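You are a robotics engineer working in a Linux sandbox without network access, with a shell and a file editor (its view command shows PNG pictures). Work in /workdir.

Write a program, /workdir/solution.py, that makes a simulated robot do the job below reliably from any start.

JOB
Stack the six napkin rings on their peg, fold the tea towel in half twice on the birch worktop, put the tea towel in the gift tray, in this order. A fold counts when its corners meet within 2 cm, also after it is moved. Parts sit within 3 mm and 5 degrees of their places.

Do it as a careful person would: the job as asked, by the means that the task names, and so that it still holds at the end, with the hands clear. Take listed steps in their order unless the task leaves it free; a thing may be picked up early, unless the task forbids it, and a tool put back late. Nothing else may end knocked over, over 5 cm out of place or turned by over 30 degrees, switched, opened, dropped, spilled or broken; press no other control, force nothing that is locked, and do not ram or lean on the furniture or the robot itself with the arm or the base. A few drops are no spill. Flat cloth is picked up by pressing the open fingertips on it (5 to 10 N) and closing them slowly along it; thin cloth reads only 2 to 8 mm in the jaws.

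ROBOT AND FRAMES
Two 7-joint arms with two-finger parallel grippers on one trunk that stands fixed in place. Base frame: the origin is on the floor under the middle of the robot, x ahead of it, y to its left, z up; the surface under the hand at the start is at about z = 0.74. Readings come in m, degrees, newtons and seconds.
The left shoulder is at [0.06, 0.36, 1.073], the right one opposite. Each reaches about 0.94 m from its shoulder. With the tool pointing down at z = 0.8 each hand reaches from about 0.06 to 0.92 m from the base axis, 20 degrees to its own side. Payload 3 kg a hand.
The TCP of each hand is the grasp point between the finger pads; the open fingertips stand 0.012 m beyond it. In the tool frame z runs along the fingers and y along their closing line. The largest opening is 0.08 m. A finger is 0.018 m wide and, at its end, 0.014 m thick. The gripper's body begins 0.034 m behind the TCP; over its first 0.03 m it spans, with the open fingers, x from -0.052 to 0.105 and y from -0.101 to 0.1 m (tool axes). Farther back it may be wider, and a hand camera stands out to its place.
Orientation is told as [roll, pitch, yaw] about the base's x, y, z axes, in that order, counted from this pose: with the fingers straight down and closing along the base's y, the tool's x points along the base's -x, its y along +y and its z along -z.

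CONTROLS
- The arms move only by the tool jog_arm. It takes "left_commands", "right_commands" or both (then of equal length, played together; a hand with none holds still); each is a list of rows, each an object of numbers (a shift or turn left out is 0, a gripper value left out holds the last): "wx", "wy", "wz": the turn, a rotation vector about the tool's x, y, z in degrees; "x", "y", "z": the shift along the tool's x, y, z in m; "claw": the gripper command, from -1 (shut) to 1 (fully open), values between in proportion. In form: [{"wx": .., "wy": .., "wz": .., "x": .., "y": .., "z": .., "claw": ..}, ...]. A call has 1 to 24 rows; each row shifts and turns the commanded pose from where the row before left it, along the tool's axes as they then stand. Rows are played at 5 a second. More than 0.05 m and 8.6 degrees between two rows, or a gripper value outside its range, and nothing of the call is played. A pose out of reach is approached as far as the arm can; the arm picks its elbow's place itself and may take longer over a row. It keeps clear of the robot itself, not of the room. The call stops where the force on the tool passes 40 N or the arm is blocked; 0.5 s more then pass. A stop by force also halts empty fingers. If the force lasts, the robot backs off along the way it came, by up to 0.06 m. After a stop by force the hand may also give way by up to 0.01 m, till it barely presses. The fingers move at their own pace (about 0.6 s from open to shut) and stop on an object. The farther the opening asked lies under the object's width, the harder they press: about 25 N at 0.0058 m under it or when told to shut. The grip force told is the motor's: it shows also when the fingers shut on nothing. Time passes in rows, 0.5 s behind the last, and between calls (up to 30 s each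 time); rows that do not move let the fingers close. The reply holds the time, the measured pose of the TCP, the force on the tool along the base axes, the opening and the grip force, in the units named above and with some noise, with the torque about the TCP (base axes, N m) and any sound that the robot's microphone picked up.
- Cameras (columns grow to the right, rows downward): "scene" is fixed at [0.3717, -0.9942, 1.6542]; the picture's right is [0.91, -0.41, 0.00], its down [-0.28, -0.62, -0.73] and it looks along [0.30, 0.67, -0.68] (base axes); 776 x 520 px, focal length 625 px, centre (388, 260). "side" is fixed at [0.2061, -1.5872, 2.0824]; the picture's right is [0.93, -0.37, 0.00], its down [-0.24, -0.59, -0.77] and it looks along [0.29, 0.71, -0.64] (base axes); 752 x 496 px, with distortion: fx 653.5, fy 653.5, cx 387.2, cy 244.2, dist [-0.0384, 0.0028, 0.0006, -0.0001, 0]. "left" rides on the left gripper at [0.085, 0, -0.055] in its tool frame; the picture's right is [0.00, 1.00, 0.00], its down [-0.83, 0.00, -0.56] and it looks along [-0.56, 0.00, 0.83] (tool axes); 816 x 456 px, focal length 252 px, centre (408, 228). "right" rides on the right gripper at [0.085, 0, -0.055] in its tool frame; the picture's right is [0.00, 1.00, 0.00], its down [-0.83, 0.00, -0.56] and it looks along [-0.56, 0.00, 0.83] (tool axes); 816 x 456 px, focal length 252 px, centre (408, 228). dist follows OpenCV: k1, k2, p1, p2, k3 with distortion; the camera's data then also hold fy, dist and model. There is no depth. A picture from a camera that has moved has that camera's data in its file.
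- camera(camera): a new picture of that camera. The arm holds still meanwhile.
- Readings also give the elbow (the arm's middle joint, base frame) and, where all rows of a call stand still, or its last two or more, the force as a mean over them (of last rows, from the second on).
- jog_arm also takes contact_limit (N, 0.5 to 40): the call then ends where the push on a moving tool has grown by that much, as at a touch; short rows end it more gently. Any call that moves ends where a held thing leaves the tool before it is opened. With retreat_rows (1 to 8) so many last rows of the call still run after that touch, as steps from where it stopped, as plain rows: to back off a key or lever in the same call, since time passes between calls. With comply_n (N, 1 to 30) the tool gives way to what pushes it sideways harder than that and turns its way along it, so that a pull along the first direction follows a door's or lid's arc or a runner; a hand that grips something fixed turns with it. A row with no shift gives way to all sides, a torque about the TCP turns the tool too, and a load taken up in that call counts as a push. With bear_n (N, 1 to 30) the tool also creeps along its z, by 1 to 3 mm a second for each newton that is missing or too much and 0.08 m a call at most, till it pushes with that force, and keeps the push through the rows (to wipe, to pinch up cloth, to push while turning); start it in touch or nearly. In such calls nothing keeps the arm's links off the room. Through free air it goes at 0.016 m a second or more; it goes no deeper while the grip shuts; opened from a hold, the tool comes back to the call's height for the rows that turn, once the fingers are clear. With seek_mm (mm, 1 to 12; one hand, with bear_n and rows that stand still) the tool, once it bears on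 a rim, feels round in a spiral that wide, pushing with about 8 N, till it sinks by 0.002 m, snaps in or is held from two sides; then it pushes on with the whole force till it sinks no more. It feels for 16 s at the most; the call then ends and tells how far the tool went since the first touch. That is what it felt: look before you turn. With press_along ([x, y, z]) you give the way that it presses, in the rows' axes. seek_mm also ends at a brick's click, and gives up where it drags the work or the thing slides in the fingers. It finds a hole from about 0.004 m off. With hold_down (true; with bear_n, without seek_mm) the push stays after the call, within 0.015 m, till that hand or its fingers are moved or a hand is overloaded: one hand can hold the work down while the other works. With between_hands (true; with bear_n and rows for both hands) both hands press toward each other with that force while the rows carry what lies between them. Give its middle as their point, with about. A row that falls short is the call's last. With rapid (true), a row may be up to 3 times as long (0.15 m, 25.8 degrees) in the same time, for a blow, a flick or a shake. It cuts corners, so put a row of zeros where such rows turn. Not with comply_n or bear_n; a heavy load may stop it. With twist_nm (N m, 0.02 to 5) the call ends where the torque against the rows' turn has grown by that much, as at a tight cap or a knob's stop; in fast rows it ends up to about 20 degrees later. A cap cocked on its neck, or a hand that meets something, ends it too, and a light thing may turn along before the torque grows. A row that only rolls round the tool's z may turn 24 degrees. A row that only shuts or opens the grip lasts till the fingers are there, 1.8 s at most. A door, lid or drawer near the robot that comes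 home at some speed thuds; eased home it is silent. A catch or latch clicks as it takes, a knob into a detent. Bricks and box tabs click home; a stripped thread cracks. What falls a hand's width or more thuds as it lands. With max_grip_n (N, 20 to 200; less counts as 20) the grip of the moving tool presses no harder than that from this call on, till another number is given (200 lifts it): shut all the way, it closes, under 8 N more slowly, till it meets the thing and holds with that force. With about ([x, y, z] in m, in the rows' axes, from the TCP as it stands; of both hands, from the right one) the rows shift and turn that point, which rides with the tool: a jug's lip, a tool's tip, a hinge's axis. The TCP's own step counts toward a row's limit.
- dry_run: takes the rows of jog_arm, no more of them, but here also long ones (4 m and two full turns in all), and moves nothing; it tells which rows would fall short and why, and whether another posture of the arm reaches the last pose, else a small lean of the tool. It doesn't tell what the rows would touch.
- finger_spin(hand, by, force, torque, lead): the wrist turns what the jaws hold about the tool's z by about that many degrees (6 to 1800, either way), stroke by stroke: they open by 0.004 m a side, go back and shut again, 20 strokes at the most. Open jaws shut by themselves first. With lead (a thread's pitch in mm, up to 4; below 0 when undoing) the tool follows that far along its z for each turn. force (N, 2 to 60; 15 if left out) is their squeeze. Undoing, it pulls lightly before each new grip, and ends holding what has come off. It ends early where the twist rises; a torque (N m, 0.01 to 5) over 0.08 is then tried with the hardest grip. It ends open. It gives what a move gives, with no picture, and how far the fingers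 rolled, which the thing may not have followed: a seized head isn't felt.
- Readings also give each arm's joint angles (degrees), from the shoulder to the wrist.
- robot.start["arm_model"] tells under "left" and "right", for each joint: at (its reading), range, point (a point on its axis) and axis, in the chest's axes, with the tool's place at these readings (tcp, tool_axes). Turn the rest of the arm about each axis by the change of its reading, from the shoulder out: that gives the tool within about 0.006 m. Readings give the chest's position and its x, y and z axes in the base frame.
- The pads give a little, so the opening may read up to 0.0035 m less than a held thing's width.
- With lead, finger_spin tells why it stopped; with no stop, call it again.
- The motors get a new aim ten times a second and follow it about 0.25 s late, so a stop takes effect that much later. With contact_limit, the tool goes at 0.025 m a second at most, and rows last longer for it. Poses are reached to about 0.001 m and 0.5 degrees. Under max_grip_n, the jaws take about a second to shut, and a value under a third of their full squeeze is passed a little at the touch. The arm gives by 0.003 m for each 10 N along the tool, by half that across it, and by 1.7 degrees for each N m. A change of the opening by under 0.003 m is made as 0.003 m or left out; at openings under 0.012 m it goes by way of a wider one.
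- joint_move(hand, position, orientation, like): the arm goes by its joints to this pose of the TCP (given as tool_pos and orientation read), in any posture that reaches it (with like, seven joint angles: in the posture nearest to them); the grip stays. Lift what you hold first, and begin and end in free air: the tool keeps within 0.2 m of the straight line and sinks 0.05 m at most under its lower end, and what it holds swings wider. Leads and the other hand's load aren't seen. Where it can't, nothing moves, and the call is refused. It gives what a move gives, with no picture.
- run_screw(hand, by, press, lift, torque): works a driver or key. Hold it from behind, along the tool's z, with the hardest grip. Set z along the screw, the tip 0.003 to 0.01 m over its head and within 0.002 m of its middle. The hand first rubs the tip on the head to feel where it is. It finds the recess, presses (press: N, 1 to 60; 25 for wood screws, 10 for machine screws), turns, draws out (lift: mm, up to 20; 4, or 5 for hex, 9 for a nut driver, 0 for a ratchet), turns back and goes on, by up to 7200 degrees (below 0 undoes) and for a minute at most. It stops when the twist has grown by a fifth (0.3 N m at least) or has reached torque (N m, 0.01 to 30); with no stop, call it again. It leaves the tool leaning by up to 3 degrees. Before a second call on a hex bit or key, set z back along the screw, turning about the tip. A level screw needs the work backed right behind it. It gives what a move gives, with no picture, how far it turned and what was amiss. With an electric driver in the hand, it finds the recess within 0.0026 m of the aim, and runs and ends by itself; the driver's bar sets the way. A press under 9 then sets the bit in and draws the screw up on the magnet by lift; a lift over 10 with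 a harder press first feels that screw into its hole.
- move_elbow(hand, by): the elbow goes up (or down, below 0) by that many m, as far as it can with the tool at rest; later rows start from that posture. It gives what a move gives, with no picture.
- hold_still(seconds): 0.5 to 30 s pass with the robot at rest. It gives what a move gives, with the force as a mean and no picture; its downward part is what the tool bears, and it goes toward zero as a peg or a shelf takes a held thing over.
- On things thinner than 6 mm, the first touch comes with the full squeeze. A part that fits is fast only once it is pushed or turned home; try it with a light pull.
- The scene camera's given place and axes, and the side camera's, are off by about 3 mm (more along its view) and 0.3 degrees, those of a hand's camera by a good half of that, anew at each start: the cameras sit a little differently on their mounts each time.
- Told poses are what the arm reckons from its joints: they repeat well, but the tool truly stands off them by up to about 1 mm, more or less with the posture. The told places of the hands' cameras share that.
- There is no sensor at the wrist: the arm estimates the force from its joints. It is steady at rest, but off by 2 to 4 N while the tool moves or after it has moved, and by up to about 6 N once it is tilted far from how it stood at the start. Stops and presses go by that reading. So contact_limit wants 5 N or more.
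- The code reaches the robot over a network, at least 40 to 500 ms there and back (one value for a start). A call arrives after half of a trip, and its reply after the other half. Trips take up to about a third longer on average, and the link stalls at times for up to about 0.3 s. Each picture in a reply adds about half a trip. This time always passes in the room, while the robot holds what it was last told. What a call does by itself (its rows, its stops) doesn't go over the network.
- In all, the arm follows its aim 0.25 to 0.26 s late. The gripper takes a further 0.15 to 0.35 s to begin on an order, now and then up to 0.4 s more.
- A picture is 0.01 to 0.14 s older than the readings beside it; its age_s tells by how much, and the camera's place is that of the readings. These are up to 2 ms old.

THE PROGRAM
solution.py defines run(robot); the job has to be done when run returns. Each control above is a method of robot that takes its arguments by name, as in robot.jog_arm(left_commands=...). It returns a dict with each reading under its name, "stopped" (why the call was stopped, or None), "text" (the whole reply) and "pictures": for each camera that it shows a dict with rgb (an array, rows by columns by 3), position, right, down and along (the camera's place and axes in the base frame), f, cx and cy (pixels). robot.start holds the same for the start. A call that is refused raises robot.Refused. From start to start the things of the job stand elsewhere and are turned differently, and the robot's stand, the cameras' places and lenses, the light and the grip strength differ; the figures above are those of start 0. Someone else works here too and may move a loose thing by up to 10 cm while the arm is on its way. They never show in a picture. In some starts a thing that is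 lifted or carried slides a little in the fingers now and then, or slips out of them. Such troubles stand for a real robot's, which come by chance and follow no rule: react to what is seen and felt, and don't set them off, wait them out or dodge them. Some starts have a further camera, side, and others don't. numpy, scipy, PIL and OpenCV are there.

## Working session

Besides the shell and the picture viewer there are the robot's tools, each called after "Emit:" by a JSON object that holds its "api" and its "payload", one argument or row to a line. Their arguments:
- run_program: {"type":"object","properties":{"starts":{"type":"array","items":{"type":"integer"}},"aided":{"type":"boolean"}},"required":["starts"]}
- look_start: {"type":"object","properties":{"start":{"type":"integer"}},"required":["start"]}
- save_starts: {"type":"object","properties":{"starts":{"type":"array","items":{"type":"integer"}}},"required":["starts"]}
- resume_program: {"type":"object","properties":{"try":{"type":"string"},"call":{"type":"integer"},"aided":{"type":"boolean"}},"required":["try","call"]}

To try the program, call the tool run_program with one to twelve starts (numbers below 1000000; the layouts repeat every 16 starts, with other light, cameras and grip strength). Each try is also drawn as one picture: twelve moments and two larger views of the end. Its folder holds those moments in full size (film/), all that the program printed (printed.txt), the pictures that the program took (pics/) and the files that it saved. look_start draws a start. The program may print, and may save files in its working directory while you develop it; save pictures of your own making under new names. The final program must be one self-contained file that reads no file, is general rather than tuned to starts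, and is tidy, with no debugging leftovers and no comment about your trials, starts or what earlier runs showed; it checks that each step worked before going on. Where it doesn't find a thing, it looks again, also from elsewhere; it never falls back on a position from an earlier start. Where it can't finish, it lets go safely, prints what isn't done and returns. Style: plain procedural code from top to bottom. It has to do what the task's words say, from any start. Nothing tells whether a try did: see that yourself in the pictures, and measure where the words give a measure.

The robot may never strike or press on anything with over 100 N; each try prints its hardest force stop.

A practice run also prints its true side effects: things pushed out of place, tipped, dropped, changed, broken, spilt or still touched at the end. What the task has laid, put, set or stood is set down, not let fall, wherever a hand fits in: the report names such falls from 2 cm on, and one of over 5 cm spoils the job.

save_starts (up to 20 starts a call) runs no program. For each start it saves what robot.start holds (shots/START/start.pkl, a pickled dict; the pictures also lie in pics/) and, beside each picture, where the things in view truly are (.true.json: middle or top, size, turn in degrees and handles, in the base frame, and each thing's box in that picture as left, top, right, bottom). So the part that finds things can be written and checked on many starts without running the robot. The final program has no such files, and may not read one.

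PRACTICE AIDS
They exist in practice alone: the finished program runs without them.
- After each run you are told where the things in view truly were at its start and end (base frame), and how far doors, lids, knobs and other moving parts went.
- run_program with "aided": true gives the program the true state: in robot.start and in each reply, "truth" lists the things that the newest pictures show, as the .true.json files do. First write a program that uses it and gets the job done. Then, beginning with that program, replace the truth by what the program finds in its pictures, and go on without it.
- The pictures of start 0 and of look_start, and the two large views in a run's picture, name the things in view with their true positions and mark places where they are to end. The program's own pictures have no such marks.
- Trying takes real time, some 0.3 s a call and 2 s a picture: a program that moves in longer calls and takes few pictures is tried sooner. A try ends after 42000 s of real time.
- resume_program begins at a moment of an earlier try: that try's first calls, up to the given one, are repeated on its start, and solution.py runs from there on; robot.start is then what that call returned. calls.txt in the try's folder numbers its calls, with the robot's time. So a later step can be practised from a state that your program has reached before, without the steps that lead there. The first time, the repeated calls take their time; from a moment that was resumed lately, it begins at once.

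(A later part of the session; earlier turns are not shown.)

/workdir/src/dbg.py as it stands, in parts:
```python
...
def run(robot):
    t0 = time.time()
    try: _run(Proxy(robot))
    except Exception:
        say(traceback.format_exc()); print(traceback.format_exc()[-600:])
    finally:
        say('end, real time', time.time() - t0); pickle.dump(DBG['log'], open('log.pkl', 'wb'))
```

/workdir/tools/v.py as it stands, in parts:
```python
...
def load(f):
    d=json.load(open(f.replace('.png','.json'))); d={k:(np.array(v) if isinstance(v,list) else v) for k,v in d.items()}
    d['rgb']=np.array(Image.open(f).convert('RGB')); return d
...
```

Emit:
{"api": "run_program", "payload": {
  "starts": [394,398,410,414,426,430,442,446,458,462,474,478],
  "aided": true
}}

```text
start 394: the program ran to its end; ended at 75 s after 42 calls; force stops 0; side effects: none; picture: runs/023_start394/film.png
truly, at the start (base frame, m): napkin ring middle [0.302, 0.423, 0.758], turned 164.0 degrees; napkin ring middle [0.28, 0.53, 0.754], turned 173.0 degrees; napkin ring middle [0.397, 0.393, 0.758], turned -40.0 degrees; napkin ring middle [0.404, 0.497, 0.758], turned -60.0 degrees; napkin ring middle [0.469, 0.359, 0.754], turned -175.0 degrees; napkin ring middle [0.483, 0.531, 0.758], turned 170.0 degrees; tea towel middle [0.664, 0.173, 0.741], its own corners [[0.82, 0.418, 0.741], [0.485, 0.395, 0.752], [0.512, -0.063, 0.741], [0.845, -0.042, 0.747]], 100% lying open; birch worktop top [0.648, 0.09, 0.74], turned -90.0 degrees; gift tray top [0.5, -0.345, 0.744], turned -96.0 degrees; wooden peg middle [0.57, 0.455, 0.818], turned -90.0 degrees; ring board middle [0.453, 0.455, 0.744], turned -90.0 degrees; card leaflet middle [0.942, 0.09, 0.873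], turned -90.0 degrees
truly, at the end (base frame, m): napkin ring middle [0.302, 0.423, 0.758], turned 164.0 degrees; napkin ring middle [0.28, 0.53, 0.754], turned 173.0 degrees; napkin ring middle [0.397, 0.393, 0.758], turned -40.0 degrees; napkin ring middle [0.404, 0.497, 0.758], turned -60.0 degrees; napkin ring middle [0.469, 0.359, 0.754], turned -174.0 degrees; napkin ring middle [0.483, 0.531, 0.758], turned 170.0 degrees; tea towel middle [0.531, 0.023, 0.742], its own corners [[0.705, 0.136, 0.743], [0.367, 0.138, 0.742], [0.366, 0.133, 0.741], [0.689, 0.115, 0.741]], 53% lying open; birch worktop top [0.648, 0.09, 0.74], turned -90.0 degrees; gift tray top [0.5, -0.345, 0.744], turned -96.0 degrees; wooden peg middle [0.57, 0.455, 0.818], turned -90.0 degrees; ring board middle [0.453, 0.455, 0.744], turned -90.0 degrees; card leaflet middle [0.942, 0.09, 0.873], turned -90.0 degrees
, .026), rep)
                  ~~~~~~^^^^^^^^^^^^^^^^^^^^^^^^^^^^^^^^^^^^^^^^^^^^^^^^^^^^^^^^^^^^^^^^^^^^^^^^^^^^^^^^^^^^^^^^^^^^^^^^^^^^
  File "solution.py", line 1160, in plough
    travel(cell, {h: [at_height(hand_pose(cell, h), .83), at_height(p, .83)] for h, p in starts.items()}, width=width)
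    ~~~~~~^^^^^^^^^^^^^^^^^^^^^^^^^^^^^^^^^^^^^^^^^^^^^^^^^^^^^^^^^^^^^^^^^^^^^^^^^^^^^^^^^^^^^^^^^^^^^^^^^^^^^^^^^^^^
  File "solution.py", line 546, in travel
    raise GiveUp('a hand cannot get to its place (%s)' % cell['now']['stopped'])
<run_path>.GiveUp: a hand cannot get to its place (None)

start 398: the program ran to its end; ended at 212 s after 118 calls; force stops 0; side effects: none; picture: runs/023_start398/film.png
truly, at the start (base frame, m): napkin ring middle [0.381, 0.271, 0.755], turned 112.0 degrees; napkin ring middle [0.426, 0.347, 0.758], turned 160.0 degrees; napkin ring middle [0.469, 0.216, 0.755], turned 92.0 degrees; napkin ring middle [0.504, 0.347, 0.758], turned -60.0 degrees; napkin ring middle [0.581, 0.263, 0.759], turned 9.0 degrees; napkin ring middle [0.582, 0.347, 0.758], turned 80.0 degrees; tea towel middle [0.667, 0.009, 0.741], its own corners [[0.865, 0.223, 0.741], [0.53, 0.259, 0.75], [0.476, -0.197, 0.741], [0.81, -0.235, 0.741]], 100% lying open; birch worktop top [0.748, -0.06, 0.74], turned -90.0 degrees; gift tray top [0.567, -0.487, 0.744], turned -85.0 degrees; wooden peg middle [0.67, 0.305, 0.818], turned -90.0 degrees; ring board middle [0.553, 0.305, 0.744], turned -90.0 degrees
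truly, at the end (base frame, m): napkin ring middle [0.381, 0.271, 0.755], turned 112.0 degrees; napkin ring middle [0.426, 0.347, 0.758], turned 160.0 degrees; napkin ring middle [0.469, 0.216, 0.755], turned 92.0 degrees; napkin ring middle [0.504, 0.347, 0.758], turned -60.0 degrees; napkin ring middle [0.582, 0.262, 0.758], turned 10.0 degrees; napkin ring middle [0.582, 0.347, 0.758], turned 80.0 degrees; tea towel middle [0.556, -0.475, 0.75], its own corners [[0.629, -0.38, 0.745], [0.661, -0.393, 0.748], [0.651, -0.379, 0.749], [0.645, -0.375, 0.749]], 25% lying open; birch worktop top [0.748, -0.06, 0.74], turned -90.0 degrees; gift tray top [0.567, -0.487, 0.744], turned -85.0 degrees; gift tray middle [0.567, -0.487, 0.752], turned -85.0 degrees; wooden peg middle [0.67, 0.305, 0.818], turned -90.0 degrees; ring board middle [0.553, 0.305, 0.744], turned -90.0 degrees; ink pot middle [0.803, -0.815, 0.75], turned -90.0 degrees
truly, parts that move: pink box inner wall turns from 90 (shut) to 0 (open) degrees: 0 at the start, 0 to 0 on the way, 0 at the end; pink box wall top turns from 90 (shut) to 0 (open) degrees: -0 at the start, -0 to -0 on the way, -0 at the end

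start 410: the program ran to its end; ended at 79 s after 42 calls; force stops 0; side effects: none; picture: runs/023_start410/film.png
truly, at the start (base frame, m): napkin ring middle [0.302, 0.423, 0.758], turned 164.0 degrees; napkin ring middle [0.28, 0.53, 0.754], turned 173.0 degrees; napkin ring middle [0.397, 0.393, 0.758], turned -40.0 degrees; napkin ring middle [0.404, 0.497, 0.758], turned -60.0 degrees; napkin ring middle [0.469, 0.359, 0.754], turned -175.0 degrees; napkin ring middle [0.483, 0.531, 0.758], turned 170.0 degrees; tea towel middle [0.664, 0.173, 0.741], its own corners [[0.82, 0.418, 0.741], [0.485, 0.395, 0.752], [0.512, -0.063, 0.741], [0.845, -0.042, 0.747]], 100% lying open; birch worktop top [0.648, 0.09, 0.74], turned -90.0 degrees; gift tray top [0.5, -0.345, 0.744], turned -96.0 degrees; wooden peg middle [0.57, 0.455, 0.818], turned -90.0 degrees; ring board middle [0.453, 0.455, 0.744], turned -90.0 degrees
truly, at the end (base frame, m): napkin ring middle [0.302, 0.423, 0.758], turned 164.0 degrees; napkin ring middle [0.28, 0.53, 0.754], turned 173.0 degrees; napkin ring middle [0.397, 0.393, 0.758], turned -40.0 degrees; napkin ring middle [0.404, 0.497, 0.758], turned -60.0 degrees; napkin ring middle [0.469, 0.359, 0.754], turned -174.0 degrees; napkin ring middle [0.483, 0.531, 0.758], turned 170.0 degrees; tea towel middle [0.531, 0.022, 0.742], its own corners [[0.703, 0.136, 0.742], [0.366, 0.137, 0.742], [0.365, 0.131, 0.741], [0.688, 0.115, 0.741]], 53% lying open; birch worktop top [0.648, 0.09, 0.74], turned -90.0 degrees; gift tray top [0.5, -0.345, 0.744], turned -96.0 degrees; wooden peg middle [0.57, 0.455, 0.818], turned -90.0 degrees; ring board middle [0.453, 0.455, 0.744], turned -90.0 degrees; card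 leaflet middle [0.942, 0.09, 0.873], turned -90.0 degrees
.0, (.017, .026), rep)
          ~~~~~~^^^^^^^^^^^^^^^^^^^^^^^^^^^^^^^^^^^^^^^^^^^^^^^^^^^^^^^^^^^^^^^^^^^^^^^^^^^^^^^^^^^^^^^^^^^^^^^^^^^
  File "solution.py", line 1160, in plough
    travel(cell, {h: [at_height(hand_pose(cell, h), .83), at_height(p, .83)] for h, p in starts.items()}, width=width)
    ~~~~~~^^^^^^^^^^^^^^^^^^^^^^^^^^^^^^^^^^^^^^^^^^^^^^^^^^^^^^^^^^^^^^^^^^^^^^^^^^^^^^^^^^^^^^^^^^^^^^^^^^^^^^^^^^^^
  File "solution.py", line 546, in travel
    raise GiveUp('a hand cannot get to its place (%s)' % cell['now']['stopped'])
<run_path>.GiveUp: a hand cannot get to its place (None)

start 414: the program ran to its end; ended at 117 s after 67 calls; force stops 0; side effects: none; picture: runs/023_start414/film.png
truly, at the start (base frame, m): napkin ring middle [0.381, 0.271, 0.755], turned 112.0 degrees; napkin ring middle [0.426, 0.347, 0.758], turned 160.0 degrees; napkin ring middle [0.469, 0.216, 0.755], turned 92.0 degrees; napkin ring middle [0.504, 0.347, 0.758], turned -60.0 degrees; napkin ring middle [0.581, 0.263, 0.759], turned 9.0 degrees; napkin ring middle [0.582, 0.347, 0.758], turned 80.0 degrees; tea towel middle [0.667, 0.009, 0.741], its own corners [[0.864, 0.223, 0.741], [0.53, 0.259, 0.75], [0.476, -0.197, 0.741], [0.81, -0.235, 0.741]], 100% lying open; birch worktop top [0.748, -0.06, 0.74], turned -90.0 degrees; gift tray top [0.567, -0.487, 0.744], turned -85.0 degrees; wooden peg middle [0.67, 0.305, 0.818], turned -90.0 degrees; ring board middle [0.553, 0.305, 0.744], turned -90.0 degrees
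truly, at the end (base frame, m): napkin ring middle [0.381, 0.271, 0.755], turned 112.0 degrees; napkin ring middle [0.426, 0.347, 0.758], turned 160.0 degrees; napkin ring middle [0.469, 0.216, 0.755], turned 92.0 degrees; napkin ring middle [0.504, 0.347, 0.758], turned -60.0 degrees; napkin ring middle [0.582, 0.262, 0.758], turned 10.0 degrees; napkin ring middle [0.582, 0.347, 0.758], turned 80.0 degrees; tea towel middle [0.616, 0.039, 0.744], its own corners [[0.556, 0.156, 0.741], [0.534, 0.154, 0.743], [0.524, 0.147, 0.741], [0.542, 0.146, 0.741]], 28% lying open; birch worktop top [0.748, -0.06, 0.74], turned -90.0 degrees; gift tray top [0.567, -0.487, 0.744], turned -85.0 degrees; ring board middle [0.553, 0.305, 0.744], turned -90.0 degrees; wooden peg middle [0.67, 0.305, 0.818], turned -90.0 degrees
rep)
    ~~~~~~^^^^^^^^^^^^^^^^^^^^^^^^^^^^^^^^^^^^^^^^^^^^^^^^^^^^^^^^^^^^^^^^^^^^^^^^^^^^^^^^^^^^^^^^^^^^^^^^^^^^^^^^^^^^^^^^^^^^^^^^^^^
  File "solution.py", line 1160, in plough
    travel(cell, {h: [at_height(hand_pose(cell, h), .83), at_height(p, .83)] for h, p in starts.items()}, width=width)
    ~~~~~~^^^^^^^^^^^^^^^^^^^^^^^^^^^^^^^^^^^^^^^^^^^^^^^^^^^^^^^^^^^^^^^^^^^^^^^^^^^^^^^^^^^^^^^^^^^^^^^^^^^^^^^^^^^^
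  File "solution.py", line 546, in travel
    raise GiveUp('a hand cannot get to its place (%s)' % cell['now']['stopped'])
<run_path>.GiveUp: a hand cannot get to its place (None)

start 426: the program ran to its end; ended at 85 s after 42 calls; force stops 0; side effects: none; picture: runs/023_start426/film.png
truly, at the start (base frame, m): napkin ring middle [0.302, 0.423, 0.758], turned 164.0 degrees; napkin ring middle [0.28, 0.531, 0.754], turned 173.0 degrees; napkin ring middle [0.397, 0.393, 0.758], turned -40.0 degrees; napkin ring middle [0.404, 0.497, 0.758], turned -60.0 degrees; napkin ring middle [0.469, 0.359, 0.754], turned -175.0 degrees; napkin ring middle [0.483, 0.531, 0.758], turned 170.0 degrees; tea towel middle [0.664, 0.173, 0.741], its own corners [[0.82, 0.418, 0.741], [0.484, 0.395, 0.752], [0.512, -0.063, 0.741], [0.845, -0.041, 0.747]], 100% lying open; birch worktop top [0.648, 0.09, 0.74], turned -90.0 degrees; gift tray top [0.5, -0.344, 0.744], turned -96.0 degrees; ring board middle [0.453, 0.455, 0.744], turned -90.0 degrees; wooden peg middle [0.57, 0.455, 0.818], turned -90.0 degrees
truly, at the end (base frame, m): napkin ring middle [0.302, 0.423, 0.758], turned 164.0 degrees; napkin ring middle [0.28, 0.531, 0.754], turned 173.0 degrees; napkin ring middle [0.397, 0.393, 0.758], turned -40.0 degrees; napkin ring middle [0.404, 0.497, 0.758], turned -60.0 degrees; napkin ring middle [0.469, 0.359, 0.754], turned -174.0 degrees; napkin ring middle [0.483, 0.531, 0.758], turned 170.0 degrees; tea towel middle [0.534, 0.022, 0.742], its own corners [[0.708, 0.135, 0.743], [0.37, 0.138, 0.742], [0.369, 0.132, 0.741], [0.706, 0.126, 0.741]], 53% lying open; birch worktop top [0.648, 0.09, 0.74], turned -90.0 degrees; gift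 tray top [0.5, -0.344, 0.744], turned -96.0 degrees; wooden peg middle [0.57, 0.455, 0.818], turned -90.0 degrees; ring board middle [0.453, 0.455, 0.744], turned -90.0 degrees; card leaflet middle [0.942, 0.09, 0.873], turned -90.0 degrees
, .026), rep)
                  ~~~~~~^^^^^^^^^^^^^^^^^^^^^^^^^^^^^^^^^^^^^^^^^^^^^^^^^^^^^^^^^^^^^^^^^^^^^^^^^^^^^^^^^^^^^^^^^^^^^^^^^^^^
  File "solution.py", line 1160, in plough
    travel(cell, {h: [at_height(hand_pose(cell, h), .83), at_height(p, .83)] for h, p in starts.items()}, width=width)
    ~~~~~~^^^^^^^^^^^^^^^^^^^^^^^^^^^^^^^^^^^^^^^^^^^^^^^^^^^^^^^^^^^^^^^^^^^^^^^^^^^^^^^^^^^^^^^^^^^^^^^^^^^^^^^^^^^^
  File "solution.py", line 546, in travel
    raise GiveUp('a hand cannot get to its place (%s)' % cell['now']['stopped'])
<run_path>.GiveUp: a hand cannot get to its place (None)

start 430: the program ran to its end; ended at 204 s after 117 calls; force stops 1, the hardest at 40 N; side effects: none; picture: runs/023_start430/film.png
truly, at the start (base frame, m): napkin ring middle [0.381, 0.271, 0.755], turned 112.0 degrees; napkin ring middle [0.426, 0.347, 0.758], turned 160.0 degrees; napkin ring middle [0.469, 0.216, 0.755], turned 92.0 degrees; napkin ring middle [0.504, 0.347, 0.758], turned -60.0 degrees; napkin ring middle [0.581, 0.263, 0.759], turned 9.0 degrees; napkin ring middle [0.582, 0.347, 0.758], turned 80.0 degrees; tea towel middle [0.667, 0.009, 0.741], its own corners [[0.864, 0.223, 0.741], [0.53, 0.259, 0.75], [0.476, -0.197, 0.741], [0.81, -0.235, 0.741]], 100% lying open; birch worktop top [0.748, -0.06, 0.74], turned -90.0 degrees; gift tray top [0.567, -0.487, 0.744], turned -85.0 degrees; wooden peg middle [0.67, 0.305, 0.818], turned -90.0 degrees; ring board middle [0.553, 0.305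, 0.744], turned -90.0 degrees; gift tray middle [0.567, -0.487, 0.752], turned -85.0 degrees
truly, at the end (base frame, m): napkin ring middle [0.381, 0.271, 0.755], turned 112.0 degrees; napkin ring middle [0.426, 0.347, 0.758], turned 160.0 degrees; napkin ring middle [0.469, 0.216, 0.755], turned 92.0 degrees; napkin ring middle [0.504, 0.347, 0.758], turned -60.0 degrees; napkin ring middle [0.581, 0.262, 0.758], turned 9.0 degrees; napkin ring middle [0.582, 0.347, 0.758], turned 80.0 degrees; tea towel middle [0.568, -0.479, 0.749], its own corners [[0.671, -0.396, 0.745], [0.686, -0.408, 0.745], [0.681, -0.396, 0.745], [0.661, -0.394, 0.747]], 27% lying open; birch worktop top [0.748, -0.06, 0.74], turned -90.0 degrees; gift tray top [0.567, -0.487, 0.744], turned -85.0 degrees; gift tray middle [0.567, -0.487, 0.752], turned -85.0 degrees; wooden peg middle [0.67, 0.305, 0.818], turned -90.0 degrees; ring board middle [0.553, 0.305, 0.744], turned -90.0 degrees; ink pot middle [0.803, -0.815, 0.75], turned -90.0 degrees
truly, parts that move: pink box inner wall turns from 90 (shut) to 0 (open) degrees: 0 at the start, 0 to 0 on the way, 0 at the end; pink box right front ear turns from 90 (shut) to 0 (open) degrees: -0 at the start, -0 to -0 on the way, -0 at the end; pink box wall top turns from 90 (shut) to 0 (open) degrees: -0 at the start, -0 to -0 on the way, -0 at the end

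start 442: the program ran to its end; ended at 86 s after 42 calls; force stops 0; side effects: none; picture: runs/023_start442/film.png
truly, at the start (base frame, m): napkin ring middle [0.302, 0.423, 0.758], turned 164.0 degrees; napkin ring middle [0.28, 0.531, 0.754], turned 173.0 degrees; napkin ring middle [0.397, 0.393, 0.758], turned -40.0 degrees; napkin ring middle [0.404, 0.497, 0.758], turned -60.0 degrees; napkin ring middle [0.469, 0.359, 0.754], turned -175.0 degrees; napkin ring middle [0.483, 0.531, 0.758], turned 170.0 degrees; tea towel middle [0.664, 0.173, 0.741], its own corners [[0.82, 0.418, 0.741], [0.484, 0.395, 0.752], [0.512, -0.063, 0.741], [0.845, -0.041, 0.747]], 100% lying open; birch worktop top [0.648, 0.09, 0.74], turned -90.0 degrees; gift tray top [0.5, -0.344, 0.744], turned -96.0 degrees; ring board middle [0.453, 0.455, 0.744], turned -90.0 degrees; wooden peg middle [0.57, 0.455, 0.818], turned -90.0 degrees
truly, at the end (base frame, m): napkin ring middle [0.302, 0.423, 0.758], turned 164.0 degrees; napkin ring middle [0.28, 0.531, 0.754], turned 173.0 degrees; napkin ring middle [0.397, 0.393, 0.758], turned -40.0 degrees; napkin ring middle [0.404, 0.497, 0.758], turned -60.0 degrees; napkin ring middle [0.469, 0.359, 0.754], turned -174.0 degrees; napkin ring middle [0.483, 0.531, 0.758], turned 170.0 degrees; tea towel middle [0.533, 0.023, 0.742], its own corners [[0.704, 0.139, 0.743], [0.367, 0.136, 0.743], [0.367, 0.132, 0.741], [0.704, 0.13, 0.741]], 53% lying open; birch worktop top [0.648, 0.09, 0.74], turned -90.0 degrees; gift tray top [0.5, -0.344, 0.744], turned -96.0 degrees; wooden peg middle [0.57, 0.455, 0.818], turned -90.0 degrees; ring board middle [0.453, 0.455, 0.744], turned -90.0 degrees; card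 leaflet middle [0.942, 0.09, 0.873], turned -90.0 degrees
.0, (.017, .026), rep)
          ~~~~~~^^^^^^^^^^^^^^^^^^^^^^^^^^^^^^^^^^^^^^^^^^^^^^^^^^^^^^^^^^^^^^^^^^^^^^^^^^^^^^^^^^^^^^^^^^^^^^^^^^^
  File "solution.py", line 1160, in plough
    travel(cell, {h: [at_height(hand_pose(cell, h), .83), at_height(p, .83)] for h, p in starts.items()}, width=width)
    ~~~~~~^^^^^^^^^^^^^^^^^^^^^^^^^^^^^^^^^^^^^^^^^^^^^^^^^^^^^^^^^^^^^^^^^^^^^^^^^^^^^^^^^^^^^^^^^^^^^^^^^^^^^^^^^^^^
  File "solution.py", line 546, in travel
    raise GiveUp('a hand cannot get to its place (%s)' % cell['now']['stopped'])
<run_path>.GiveUp: a hand cannot get to its place (None)

start 446: the program ran to its end; ended at 122 s after 67 calls; force stops 0; side effects: none; picture: runs/023_start446/film.png
truly, at the start (base frame, m): napkin ring middle [0.381, 0.271, 0.755], turned 112.0 degrees; napkin ring middle [0.426, 0.347, 0.758], turned 160.0 degrees; napkin ring middle [0.469, 0.216, 0.755], turned 92.0 degrees; napkin ring middle [0.504, 0.347, 0.758], turned -60.0 degrees; napkin ring middle [0.581, 0.263, 0.759], turned 9.0 degrees; napkin ring middle [0.582, 0.347, 0.758], turned 80.0 degrees; tea towel middle [0.667, 0.009, 0.741], its own corners [[0.864, 0.223, 0.741], [0.53, 0.259, 0.75], [0.476, -0.197, 0.741], [0.81, -0.235, 0.741]], 100% lying open; birch worktop top [0.748, -0.06, 0.74], turned -90.0 degrees; gift tray top [0.567, -0.487, 0.744], turned -85.0 degrees; wooden peg middle [0.67, 0.305, 0.818], turned -90.0 degrees; ring board middle [0.553, 0.305, 0.744], turned -90.0 degrees
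truly, at the end (base frame, m): napkin ring middle [0.381, 0.271, 0.755], turned 112.0 degrees; napkin ring middle [0.426, 0.347, 0.758], turned 160.0 degrees; napkin ring middle [0.469, 0.216, 0.755], turned 92.0 degrees; napkin ring middle [0.504, 0.347, 0.758], turned -60.0 degrees; napkin ring middle [0.582, 0.262, 0.758], turned 10.0 degrees; napkin ring middle [0.582, 0.347, 0.758], turned 80.0 degrees; tea towel middle [0.63, 0.038, 0.744], its own corners [[0.559, 0.151, 0.741], [0.551, 0.157, 0.743], [0.543, 0.142, 0.743], [0.542, 0.138, 0.741]], 28% lying open; birch worktop top [0.748, -0.06, 0.74], turned -90.0 degrees; gift tray top [0.567, -0.487, 0.744], turned -85.0 degrees; wooden peg middle [0.67, 0.305, 0.818], turned -90.0 degrees; ring board middle [0.553, 0.305, 0.744], turned -90.0 degrees
^^^^^^^^^^^^^^^^^^^^^^^^^^^^^^^^^^^^^^^^^^^^^^^^^^^^^^^^^^^^^^^^^^^^^^^^^^^^^^^^^^^^^^^^^^^^^^^^^^^^^^^^^^^^^^^^^^^^^^^
  File "solution.py", line 1159, in plough
    if hand_pose(cell, h)[2] > .95: hover(cell, {h: starts[h]}, width)
                                    ~~~~~^^^^^^^^^^^^^^^^^^^^^^^^^^^^^
  File "solution.py", line 878, in hover
    travel(cell, paths, width=width)
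    ~~~~~~^^^^^^^^^^^^^^^^^^^^^^^^^^
  File "solution.py", line 546, in travel
    raise GiveUp('a hand cannot get to its place (%s)' % cell['now']['stopped'])
<run_path>.GiveUp: a hand cannot get to its place (None)

start 458: the program ran to its end; ended at 86 s after 42 calls; force stops 0; side effects: none; picture: runs/023_start458/film.png
truly, at the start (base frame, m): napkin ring middle [0.302, 0.423, 0.758], turned 164.0 degrees; napkin ring middle [0.28, 0.531, 0.754], turned 173.0 degrees; napkin ring middle [0.397, 0.393, 0.758], turned -40.0 degrees; napkin ring middle [0.404, 0.497, 0.758], turned -60.0 degrees; napkin ring middle [0.469, 0.359, 0.754], turned -175.0 degrees; napkin ring middle [0.483, 0.531, 0.758], turned 170.0 degrees; tea towel middle [0.664, 0.173, 0.741], its own corners [[0.82, 0.418, 0.741], [0.484, 0.395, 0.752], [0.512, -0.063, 0.741], [0.845, -0.041, 0.747]], 100% lying open; birch worktop top [0.648, 0.09, 0.74], turned -90.0 degrees; gift tray top [0.5, -0.344, 0.744], turned -96.0 degrees; ring board middle [0.453, 0.455, 0.744], turned -90.0 degrees; wooden peg middle [0.57, 0.455, 0.818], turned -90.0 degrees
truly, at the end (base frame, m): napkin ring middle [0.302, 0.423, 0.758], turned 164.0 degrees; napkin ring middle [0.28, 0.531, 0.754], turned 173.0 degrees; napkin ring middle [0.397, 0.393, 0.758], turned -40.0 degrees; napkin ring middle [0.404, 0.497, 0.758], turned -60.0 degrees; napkin ring middle [0.469, 0.359, 0.754], turned -174.0 degrees; napkin ring middle [0.483, 0.531, 0.758], turned 170.0 degrees; tea towel middle [0.534, 0.021, 0.742], its own corners [[0.707, 0.133, 0.743], [0.37, 0.137, 0.742], [0.369, 0.132, 0.741], [0.706, 0.125, 0.741]], 53% lying open; birch worktop top [0.648, 0.09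, 0.74], turned -90.0 degrees; gift tray top [0.5, -0.344, 0.744], turned -96.0 degrees; wooden peg middle [0.57, 0.455, 0.818], turned -90.0 degrees; ring board middle [0.453, 0.455, 0.744], turned -90.0 degrees; card leaflet middle [0.942, 0.09, 0.873], turned -90.0 degrees
             ~~~~~~^^^^^^^^^^^^^^^^^^^^^^^^^^^^^^^^^^^^^^^^^^^^^^^^^^^^^^^^^^^^^^^^^^^^^^^^^^^^^^^^^^^^^^^^^^^^^^^^^^^^
  File "solution.py", line 1159, in plough
    if hand_pose(cell, h)[2] > .95: hover(cell, {h: starts[h]}, width)
                                    ~~~~~^^^^^^^^^^^^^^^^^^^^^^^^^^^^^
  File "solution.py", line 878, in hover
    travel(cell, paths, width=width)
    ~~~~~~^^^^^^^^^^^^^^^^^^^^^^^^^^
  File "solution.py", line 546, in travel
    raise GiveUp('a hand cannot get to its place (%s)' % cell['now']['stopped'])
<run_path>.GiveUp: a hand cannot get to its place (None)

start 462: the program ran to its end; ended at 217 s after 117 calls; force stops 0; side effects: none; picture: runs/023_start462/film.png
truly, at the start (base frame, m): napkin ring middle [0.381, 0.271, 0.755], turned 112.0 degrees; napkin ring middle [0.426, 0.347, 0.758], turned 160.0 degrees; napkin ring middle [0.469, 0.216, 0.755], turned 92.0 degrees; napkin ring middle [0.504, 0.347, 0.758], turned -60.0 degrees; napkin ring middle [0.581, 0.263, 0.759], turned 9.0 degrees; napkin ring middle [0.582, 0.347, 0.758], turned 80.0 degrees; tea towel middle [0.667, 0.009, 0.741], its own corners [[0.865, 0.223, 0.741], [0.53, 0.259, 0.75], [0.476, -0.197, 0.741], [0.81, -0.235, 0.741]], 100% lying open; birch worktop top [0.748, -0.06, 0.74], turned -90.0 degrees; gift tray top [0.567, -0.487, 0.744], turned -85.0 degrees; wooden peg middle [0.67, 0.305, 0.818], turned -90.0 degrees; ring board middle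 [0.553, 0.305, 0.744], turned -90.0 degrees
truly, at the end (base frame, m): napkin ring middle [0.381, 0.271, 0.755], turned 112.0 degrees; napkin ring middle [0.426, 0.347, 0.758], turned 160.0 degrees; napkin ring middle [0.464, 0.186, 0.749], turned 87.0 degrees; napkin ring middle [0.504, 0.347, 0.758], turned -60.0 degrees; napkin ring middle [0.582, 0.262, 0.758], turned 10.0 degrees; napkin ring middle [0.582, 0.347, 0.758], turned 80.0 degrees; tea towel middle [0.534, -0.368, 0.751], its own corners [[0.633, -0.454, 0.745], [0.561, -0.222, 0.743], [0.514, -0.159, 0.741], [0.71, -0.339, 0.755]], 51% lying open; birch worktop top [0.748, -0.06, 0.74], turned -90.0 degrees; gift tray top [0.567, -0.487, 0.744], turned -85.0 degrees; gift tray middle [0.567, -0.487, 0.752], turned -85.0 degrees; wooden peg middle [0.67, 0.305, 0.818], turned -90.0 degrees; ring board middle [0.553, 0.305, 0.744], turned -90.0 degrees
truly, parts that move: pink box inner wall turns from 90 (shut) to 0 (open) degrees: 0 at the start, 0 to 0 on the way, 0 at the end; pink box right front ear turns from 90 (shut) to 0 (open) degrees: -0 at the start, -0 to -0 on the way, -0 at the end; pink box wall top turns from 90 (shut) to 0 (open) degrees: -0 at the start, -0 to -0 on the way, -0 at the end

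start 474: the program ran to its end; ended at 87 s after 42 calls; force stops 0; side effects: none; picture: runs/023_start474/film.png
truly, at the start (base frame, m): napkin ring middle [0.302, 0.423, 0.758], turned 164.0 degrees; napkin ring middle [0.28, 0.531, 0.754], turned 173.0 degrees; napkin ring middle [0.397, 0.393, 0.758], turned -40.0 degrees; napkin ring middle [0.404, 0.497, 0.758], turned -60.0 degrees; napkin ring middle [0.469, 0.359, 0.754], turned -175.0 degrees; napkin ring middle [0.483, 0.531, 0.758], turned 170.0 degrees; tea towel middle [0.664, 0.173, 0.741], its own corners [[0.82, 0.418, 0.741], [0.484, 0.395, 0.752], [0.512, -0.063, 0.741], [0.845, -0.041, 0.747]], 100% lying open; birch worktop top [0.648, 0.09, 0.74], turned -90.0 degrees; gift tray top [0.5, -0.344, 0.744], turned -96.0 degrees; ring board middle [0.453, 0.455, 0.744], turned -90.0 degrees; wooden peg middle [0.57, 0.455, 0.818], turned -90.0 degrees
truly, at the end (base frame, m): napkin ring middle [0.302, 0.423, 0.758], turned 164.0 degrees; napkin ring middle [0.28, 0.531, 0.754], turned 173.0 degrees; napkin ring middle [0.397, 0.393, 0.758], turned -40.0 degrees; napkin ring middle [0.404, 0.497, 0.758], turned -60.0 degrees; napkin ring middle [0.469, 0.359, 0.754], turned -174.0 degrees; napkin ring middle [0.483, 0.531, 0.758], turned 170.0 degrees; tea towel middle [0.536, 0.023, 0.742], its own corners [[0.71, 0.135, 0.743], [0.372, 0.14, 0.742], [0.371, 0.134, 0.741], [0.708, 0.128, 0.741]], 52% lying open; birch worktop top [0.648, 0.09, 0.74], turned -90.0 degrees; gift tray top [0.5, -0.344, 0.744], turned -96.0 degrees; wooden peg middle [0.57, 0.455, 0.818], turned -90.0 degrees; ring board middle [0.453, 0.455, 0.744], turned -90.0 degrees; card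 leaflet middle [0.942, 0.09, 0.873], turned -90.0 degrees
ep)
          ~~~~~~^^^^^^^^^^^^^^^^^^^^^^^^^^^^^^^^^^^^^^^^^^^^^^^^^^^^^^^^^^^^^^^^^^^^^^^^^^^^^^^^^^^^^^^^^^^^^^^^^^^
  File "solution.py", line 1159, in plough
    if hand_pose(cell, h)[2] > .95: hover(cell, {h: starts[h]}, width)
                                    ~~~~~^^^^^^^^^^^^^^^^^^^^^^^^^^^^^
  File "solution.py", line 878, in hover
    travel(cell, paths, width=width)
    ~~~~~~^^^^^^^^^^^^^^^^^^^^^^^^^^
  File "solution.py", line 546, in travel
    raise GiveUp('a hand cannot get to its place (%s)' % cell['now']['stopped'])
<run_path>.GiveUp: a hand cannot get to its place (None)

start 478: the program ran to its end; ended at 125 s after 67 calls; force stops 0; side effects: none; picture: runs/023_start478/film.png
truly, at the start (base frame, m): napkin ring middle [0.381, 0.271, 0.755], turned 112.0 degrees; napkin ring middle [0.426, 0.347, 0.758], turned 160.0 degrees; napkin ring middle [0.469, 0.216, 0.755], turned 92.0 degrees; napkin ring middle [0.504, 0.347, 0.758], turned -60.0 degrees; napkin ring middle [0.581, 0.263, 0.759], turned 9.0 degrees; napkin ring middle [0.582, 0.347, 0.758], turned 80.0 degrees; tea towel middle [0.667, 0.009, 0.741], its own corners [[0.864, 0.223, 0.741], [0.53, 0.259, 0.75], [0.476, -0.197, 0.741], [0.81, -0.235, 0.741]], 100% lying open; birch worktop top [0.748, -0.06, 0.74], turned -90.0 degrees; gift tray top [0.567, -0.487, 0.744], turned -85.0 degrees; wooden peg middle [0.67, 0.305, 0.818], turned -90.0 degrees; ring board middle [0.553, 0.305, 0.744], turned -90.0 degrees
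truly, at the end (base frame, m): napkin ring middle [0.381, 0.271, 0.755], turned 112.0 degrees; napkin ring middle [0.426, 0.347, 0.758], turned 160.0 degrees; napkin ring middle [0.469, 0.216, 0.755], turned 92.0 degrees; napkin ring middle [0.504, 0.347, 0.758], turned -60.0 degrees; napkin ring middle [0.582, 0.262, 0.758], turned 10.0 degrees; napkin ring middle [0.582, 0.347, 0.758], turned 80.0 degrees; tea towel middle [0.584, 0.008, 0.751], its own corners [[0.523, 0.149, 0.741], [0.545, 0.153, 0.742], [0.431, -0.006, 0.741], [0.582, 0.031, 0.741]], 35% lying open; birch worktop top [0.748, -0.06, 0.74], turned -90.0 degrees; gift tray top [0.567, -0.487, 0.744], turned -85.0 degrees; ring board middle [0.553, 0.305, 0.744], turned -90.0 degrees; wooden peg middle [0.67, 0.305, 0.818], turned -90.0 degrees
rep)
    ~~~~~~^^^^^^^^^^^^^^^^^^^^^^^^^^^^^^^^^^^^^^^^^^^^^^^^^^^^^^^^^^^^^^^^^^^^^^^^^^^^^^^^^^^^^^^^^^^^^^^^^^^^^^^^^^^^^^^^^^^^^^^^^^^
  File "solution.py", line 1160, in plough
    travel(cell, {h: [at_height(hand_pose(cell, h), .83), at_height(p, .83)] for h, p in starts.items()}, width=width)
    ~~~~~~^^^^^^^^^^^^^^^^^^^^^^^^^^^^^^^^^^^^^^^^^^^^^^^^^^^^^^^^^^^^^^^^^^^^^^^^^^^^^^^^^^^^^^^^^^^^^^^^^^^^^^^^^^^^
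  File "solution.py", line 546, in travel
    raise GiveUp('a hand cannot get to its place (%s)' % cell['now']['stopped'])
<run_path>.GiveUp: a hand cannot get to its place (None)
```

```bash
cd /workdir; sed -i 's/; print(traceback.format_exc()\[-600:\])/; print("crashed")/' src/dbg.py; for d in runs/023_*; do echo == $d; grep -E "CFG|pinch2|hang2|REL|STOP|PAIR" $d/dbg.txt | grep -v "REL before" | sed -E 's/^\[[0-9]+ t=[0-9]+\] +//' | cut -c1-150; done; python3 - <<'E'
import pickle
for s in (394,410,414):
    L=pickle.load(open(f'/workdir/runs/023_start{s}/log.pkl','rb'))
    print(s, L[-1][3]['text'][:500].replace('\n',' | '))
E
```

```text
== runs/023_start394
CFG 0 {}
PAIR fold1 c0-c3 [16.0, 21.0] c1-c2 [1.0, 5.0] c3 [689.0, 115.0] top 14
== runs/023_start398
CFG 1 {}
PAIR fold1 c0-c3 [1.0, 7.0] c1-c2 [2.0, 5.0] c3 [707.0, 126.0] top 14
PAIR push 0.017 c0-c3 [1.0, 3.0] c1-c2 [1.0, 1.0] c3 [706.0, 126.0] top 14
PAIR push 0.026 c0-c3 [1.0, -1.0] c1-c2 [1.0, 0.0] c3 [705.0, 118.0] top 15
PAIR push off c0-c3 [1.0, 6.0] c1-c2 [1.0, 6.0] c3 [705.0, 121.0] top 14
pinch2 across [135, -129, -134, 136] along [24, 27, 20, 17] z [3, 1, 1, 1] d [264, 270, 7, 9, 269, 265] w [7.0, 4.0]
hang2 across [0, -19, -20, -5] along [14, 22, 16, 7] z [24, 32, 26, 19] d [22, 19, 10, 9, 20, 24] w [6.5, 3.7]
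REL laid long [-7, -2, 3, 4] side [-1, 8, 2, -8] max 17 at [550, 118] top 58 w [6.5, 3.7]
REL free long [-6, -2, 3, 6] side [1, 6, 0, -7] max 15 at [552, 118] top 27 w [34.5, 34.8]
REL push 0.019 long [-6, -3, 1, 6] side [1, 2, 1, -5] max 13 at [552, 114] top 27 w [34.5, 19.8]
REL push 0.029 long [-6, -2, 2, 6] side [-1, 2, 1, -2] max 14 at [553, 102] top 27 w [34.5, 19.5]
REL push off long [-6, -2, 2, 6] side [1, 7, 0, -7] max 16 at [552, 117] top 27 w [34.5, 19.8]
REL push 0.019 long [-4, 0, 2, 2] side [2, 7, -1, -8] max 17 at [557, 117] top 27 w [34.5, 29.5]
REL push 0.029 long [-3, 0, 1, 1] side [2, 7, -1, -8] max 19 at [569, 116] top 27 w [34.5, 29.5]
REL push off long [-6, -3, 2, 5] side [1, 7, 0, -7] max 16 at [565, 118] top 27 w [34.5, 29.7]
REL turned long [-6, -3, 3, 5] side [2, 7, -1, -8] max 17 at [654, 50] top 27 w [34.5, 80.0]
REL gripped long [-3, -7, 4, 7] side [1, 8, -1, -9] max 22 at [658, 50] top 33 w [79.8, 4.3]
REL end long [3, -12, 2, 7] side [-17, 13, 5, -1] max 35 at [647, -382] top 31 w [79.8, 80.0]
== runs/023_start410
CFG 2 {'w': 0.068}
PAIR fold1 c0-c3 [15.0, 21.0] c1-c2 [1.0, 6.0] c3 [688.0, 115.0] top 14
== runs/023_start414
CFG 3 {'w': 0.068}
PAIR leaned c0-c3 [1.0, 6.0] c1-c2 [1.0, 7.0] c3 [702.0, 154.0] top 103
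PAIR laid c0-c3 [2.0, 6.0] c1-c2 [2.0, 6.0] c3 [699.0, 150.0] top 103
PAIR fold1 c0-c3 [1.0, 5.0] c1-c2 [1.0, 5.0] c3 [700.0, 152.0] top 14
pinch2 across [139, -141, -144, 139] along [28, 27, 21, 22] z [3, 1, 1, 1] d [280, 282, 6, 6, 283, 280] w [12.5, 9.0]
hang2 across [11, -13, -12, -3] along [28, 23, 18, 21] z [25, 19, 5, 18] d [25, 16, 17, 15, 32, 10] w [12.5, 7.4]
REL laid long [-17, 5, 15, -4] side [5, 3, -4, -5] max 33 at [539, 151] top 37 w [12.5, 7.4]
REL free long [-17, 5, 15, -3] side [5, 3, -4, -5] max 33 at [539, 151] top 21 w [35.5, 35.5]
== runs/023_start426
CFG 0 {'hr': 0.06}
PAIR fold1 c0-c3 [2.0, 9.0] c1-c2 [1.0, 6.0] c3 [706.0, 126.0] top 14
== runs/023_start430
CFG 1 {'hr': 0.06}
PAIR fold1 c0-c3 [0.0, 8.0] c1-c2 [0.0, 5.0] c3 [705.0, 128.0] top 14
PAIR push 0.017 c0-c3 [0.0, 2.0] c1-c2 [0.0, 2.0] c3 [704.0, 128.0] top 14
PAIR push 0.026 c0-c3 [2.0, 0.0] c1-c2 [1.0, 2.0] c3 [701.0, 118.0] top 15
STOP jog_arm {} stopped in row 3 (right hand): the force on the tool passed its limit at 40 N (the readings are from after the stop); the commanded po
PAIR push off c0-c3 [0.0, 8.0] c1-c2 [0.0, 5.0] c3 [702.0, 122.0] top 14
pinch2 across [132, -130, -134, 135] along [26, 28, 23, 18] z [3, 1, 1, 1] d [262, 269, 9, 6, 266, 265] w [7.4, 7.0]
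hang2 across [7, -8, -7, -4] along [18, 31, 26, 9] z [26, 35, 26, 20] d [22, 18, 15, 10, 16, 27] w [6.6, 6.7]
REL laid long [-6, -4, 4, 7] side [-4, 11, 6, -14] max 27 at [548, 124] top 42 w [6.6, 6.7]
REL free long [-6, -4, 4, 7] side [-4, 11, 6, -14] max 27 at [548, 124] top 22 w [34.6, 34.7]
REL push 0.019 long [-6, -4, 4, 7] side [-1, 6, 6, -12] max 21 at [548, 122] top 22 w [34.6, 19.8]
REL push 0.029 long [-7, -4, 3, 6] side [-2, 3, 5, -7] max 14 at [548, 115] top 22 w [34.6, 19.8]
REL push off long [-7, -3, 4, 6] side [-4, 11, 7, -13] max 26 at [548, 123] top 22 w [34.6, 19.8]
REL push 0.019 long [-3, -1, 3, 1] side [-3, 11, 4, -13] max 26 at [554, 123] top 22 w [34.6, 29.8]
REL push 0.029 long [-2, -1, 3, 1] side [-3, 12, 5, -13] max 27 at [564, 122] top 23 w [34.6, 29.8]
REL push off long [-6, -3, 3, 6] side [-4, 12, 6, -14] max 28 at [560, 124] top 22 w [34.6, 29.8]
REL turned long [-6, -4, 4, 6] side [-4, 12, 6, -14] max 27 at [655, 50] top 22 w [34.6, 80.0]
REL gripped long [-7, -3, 5, 5] side [-3, 12, 6, -14] max 28 at [656, 51] top 28 w [80.0, 10.7]
REL end long [3, -10, 2, 6] side [-4, 10, 6, -13] max 29 at [675, -399] top 32 w [80.0, 80.0]
== runs/023_start442
CFG 2 {'hr': 0.01}
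PAIR fold1 c0-c3 [0.0, 9.0] c1-c2 [0.0, 4.0] c3 [704.0, 130.0] top 14
== runs/023_start446
CFG 3 {'hr': 0.01}
PAIR leaned c0-c3 [2.0, 5.0] c1-c2 [3.0, 6.0] c3 [703.0, 157.0] top 101
PAIR laid c0-c3 [2.0, 5.0] c1-c2 [2.0, 7.0] c3 [701.0, 154.0] top 101
PAIR fold1 c0-c3 [3.0, 4.0] c1-c2 [2.0, 7.0] c3 [700.0, 153.0] top 14
pinch2 across [137, -129, -133, 137] along [23, 27, 21, 18] z [3, 1, 1, 1] d [266, 270, 5, 7, 270, 266] w [6.3, 8.5]
hang2 across [4, -13, -10, -9] along [21, 25, 11, 9] z [23, 31, 19, 16] d [19, 4, 18, 19, 17, 22] w [5.0, 4.0]
REL laid long [-11, -3, 6, 6] side [4, 9, -5, -9] max 21 at [548, 147] top 42 w [5.0, 4.0]
REL free long [-10, -2, 6, 7] side [4, 10, -5, -9] max 21 at [549, 147] top 25 w [34.9, 34.9]
== runs/023_start458
CFG 0 {'hold': 0.024}
PAIR fold1 c0-c3 [1.0, 8.0] c1-c2 [1.0, 5.0] c3 [706.0, 125.0] top 14
== runs/023_start462
CFG 1 {'hold': 0.024}
PAIR fold1 c0-c3 [0.0, 10.0] c1-c2 [1.0, 7.0] c3 [707.0, 125.0] top 15
PAIR push 0.017 c0-c3 [0.0, 6.0] c1-c2 [0.0, 3.0] c3 [707.0, 125.0] top 15
PAIR push 0.026 c0-c3 [2.0, -1.0] c1-c2 [0.0, -1.0] c3 [704.0, 121.0] top 18
PAIR push off c0-c3 [1.0, 9.0] c1-c2 [0.0, 7.0] c3 [704.0, 124.0] top 15
pinch2 across [138, -139, -140, 138] along [28, 25, 19, 19] z [3, 2, 1, 1] d [277, 278, 9, 6, 278, 277] w [22.1, 24.5]
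hang2 across [141, -139, -140, 140] along [19, 24, 18, 11] z [3, 2, 1, 1] d [280, 280, 8, 6, 281, 279] w [23.8, 23.5]
REL laid long [-141, 139, 140, -140] side [1, 6, 0, -7] max 281 at [538, 126] top 41 w [23.8, 23.5]
REL free long [-141, 139, 140, -140] side [1, 6, 0, -7] max 281 at [538, 126] top 41 w [34.7, 34.7]
REL push 0.019 long [-140, 139, 140, -139] side [1, 6, 0, -7] max 280 at [538, 126] top 41 w [34.7, 19.7]
REL push 0.029 long [-139, 138, 139, -138] side [-2, 9, 3, -9] max 278 at [539, 124] top 36 w [34.7, 19.7]
REL push off long [-140, 140, 141, -139] side [-2, 9, 3, -9] max 281 at [541, 124] top 37 w [34.7, 19.7]
REL push 0.019 long [-136, 136, 135, -135] side [-1, 8, 2, -8] max 272 at [545, 122] top 36 w [34.7, 29.6]
REL push 0.029 long [-132, 132, 131, -131] side [0, 8, 1, -8] max 264 at [549, 122] top 36 w [34.7, 29.6]
REL push off long [-140, 139, 139, -139] side [-1, 9, 2, -9] max 279 at [541, 123] top 36 w [34.7, 29.6]
REL turned long [-135, 133, 135, -133] side [90, -86, -87, 82] max 323 at [567, 46] top 39 w [34.7, 79.9]
REL gripped long [-140, 137, 139, -137] side [79, -77, -78, 75] max 319 at [565, 46] top 39 w [79.9, 4.4]
REL end long [-162, 75, 142, -55] side [14, -37, -78, 101] max 318 at [604, -294] top 38 w [79.9, 79.9]
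== runs/023_start474
CFG 2 {'w': 0.04, 'off': -0.013, 'force': 11}
PAIR fold1 c0-c3 [2.0, 7.0] c1-c2 [1.0, 6.0] c3 [708.0, 128.0] top 14
== runs/023_start478
CFG 3 {'w': 0.04, 'off': -0.013, 'force': 11}
PAIR leaned c0-c3 [17.0, 17.0] c1-c2 [4.0, 9.0] c3 [689.0, 143.0] top 103
PAIR laid c0-c3 [17.0, 18.0] c1-c2 [3.0, 9.0] c3 [687.0, 138.0] top 102
PAIR fold1 c0-c3 [17.0, 18.0] c1-c2 [4.0, 7.0] c3 [690.0, 142.0] top 13
pinch2 across [162, -137, -151, 157] along [27, 29, 19, 3] z [5, 2, 1, 1] d [298, 309, 25, 18, 313, 295] w [2.2, 5.7]
hang2 across [31, -19, -114, 87] along [23, 22, -96, -59] z [2, 22, 1, 1] d [54, 204, 99, 152, 187, 135] w [2.2, 1.9]
REL laid long [-2, -24, 88, -61] side [67, 72, -89, -50] max 196 at [521, 81] top 37 w [2.2, 1.9]
REL free long [-3, -25, 89, -62] side [67, 71, -88, -51] max 196 at [520, 82] top 35 w [35.2, 34.9]
394 t: 75.4 | left_tool_pos: [0.5498, 0.2494, 1.0495] | left_orientation: [0.0, 0.2, 0.1] | left_force: [0.6, 1.9, 0.0] | left_ft_torque: [-0.22, 0.0, -0.02] | left_width: 0.0202 | left_grip_force: 0.0 | left_joint angles: [-40.5, -10.2, 51.6, 129.0, 9.4, 57.9, 5.8] | left_elbow: [0.0979, 0.3069, 1.3931] | right_tool_pos: [0.5253, 0.1099, 0.8307] | right_orientation: [-0.1, -0.1, 73.3] | right_force: [-1.4, -0.2, 0.7] | right_ft_torque: [0.09, -0.16, 0.01] | right_width: 0.0797 | right_grip_force: 0.0 | right_joint angles: [24.9
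410 t: 78.6 | left_tool_pos: [0.55, 0.2489, 1.0497] | left_orientation: [-0.1, 0.1, 0.0] | left_force: [-0.3, -1.0, 0.9] | left_ft_torque: [0.01, -0.17, 0.04] | left_width: 0.0202 | left_grip_force: 0.0 | left_joint angles: [-38.4, -9.7, 49.7, 129.0, 8.9, 57.7, 6.0] | left_elbow: [0.0979, 0.31, 1.393] | right_tool_pos: [0.5235, 0.1076, 0.83] | right_orientation: [0.2, 0.3, 0.2] | right_force: [1.1, -1.1, 2.2] | right_ft_torque: [0.15, 0.22, 0.11] | right_width: 0.0 | right_grip_force: 26.0 | right_joint angles: [35.5, 37.9, 10.5
414 t: 117.2 | left_tool_pos: [0.5489, 0.2999, 1.0483] | left_orientation: [-0.2, -0.1, 0.3] | left_force: [-1.8, 0.2, -0.4] | left_ft_torque: [-0.04, 0.05, 0.1] | left_width: 0.0355 | left_grip_force: 0.0 | left_joint angles: [-11.0, -8.3, 17.5, 131.3, 3.3, 56.6, 4.8] | left_elbow: [0.0959, 0.342, 1.3972] | right_tool_pos: [0.5825, 0.1616, 0.8295] | right_orientation: [0.0, 0.3, 90.2] | right_force: [0.6, -0.6, 0.3] | right_ft_torque: [0.02, -0.03, 0.06] | right_width: 0.0203 | right_grip_force: 0.0 | right_joint angles: [48.6,
```

```bash
cd /workdir; for s in 462 398 414; do ls runs/023_start$s/pics | grep -E "left.png|right.png" | tr '\n' ' '; echo; done; grep -n camera runs/023_start462/calls.txt | head -0; python3 - <<'E'
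from PIL import Image
import glob
M=Image.new('RGB',(1500,1000))
for i,s in enumerate((462,398,414)):
    fs=sorted(glob.glob(f'/workdir/runs/023_start{s}/pics/*_left.png'))
    rs=sorted(glob.glob(f'/workdir/runs/023_start{s}/pics/*_right.png'))
    print(fs[5], rs[5])
    M.paste(Image.open(fs[5]).crop((308,225,508,425)).resize((500,500),Image.LANCZOS),(i*500,0))
    M.paste(Image.open(rs[5]).crop((308,225,508,425)).resize((500,500),Image.LANCZOS),(i*500,500))
M.save('/workdir/view/a.png')
E
```

```text
000_left.png 000_right.png 005_left.png 006_right.png 009_left.png 010_right.png 021_left.png 022_right.png 033_left.png 034_right.png 066_left.png 067_right.png 075_left.png 076_right.png 083_left.png 123_left.png 124_right.png 140_right.png 
000_left.png 000_right.png 005_left.png 006_right.png 009_left.png 010_right.png 021_left.png 022_right.png 032_left.png 033_right.png 064_left.png 066_right.png 074_left.png 075_right.png 082_left.png 122_left.png 123_right.png 139_right.png 
000_left.png 000_right.png 005_left.png 006_right.png 009_left.png 010_right.png 021_left.png 022_right.png 032_left.png 033_right.png 056_left.png 058_right.png 066_left.png 067_right.png 074_left.png 
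/workdir/runs/023_start462/pics/066_left.png /workdir/runs/023_start462/pics/067_right.png
/workdir/runs/023_start398/pics/064_left.png /workdir/runs/023_start398/pics/066_right.png
/workdir/runs/023_start414/pics/056_left.png /workdir/runs/023_start414/pics/058_right.png
```

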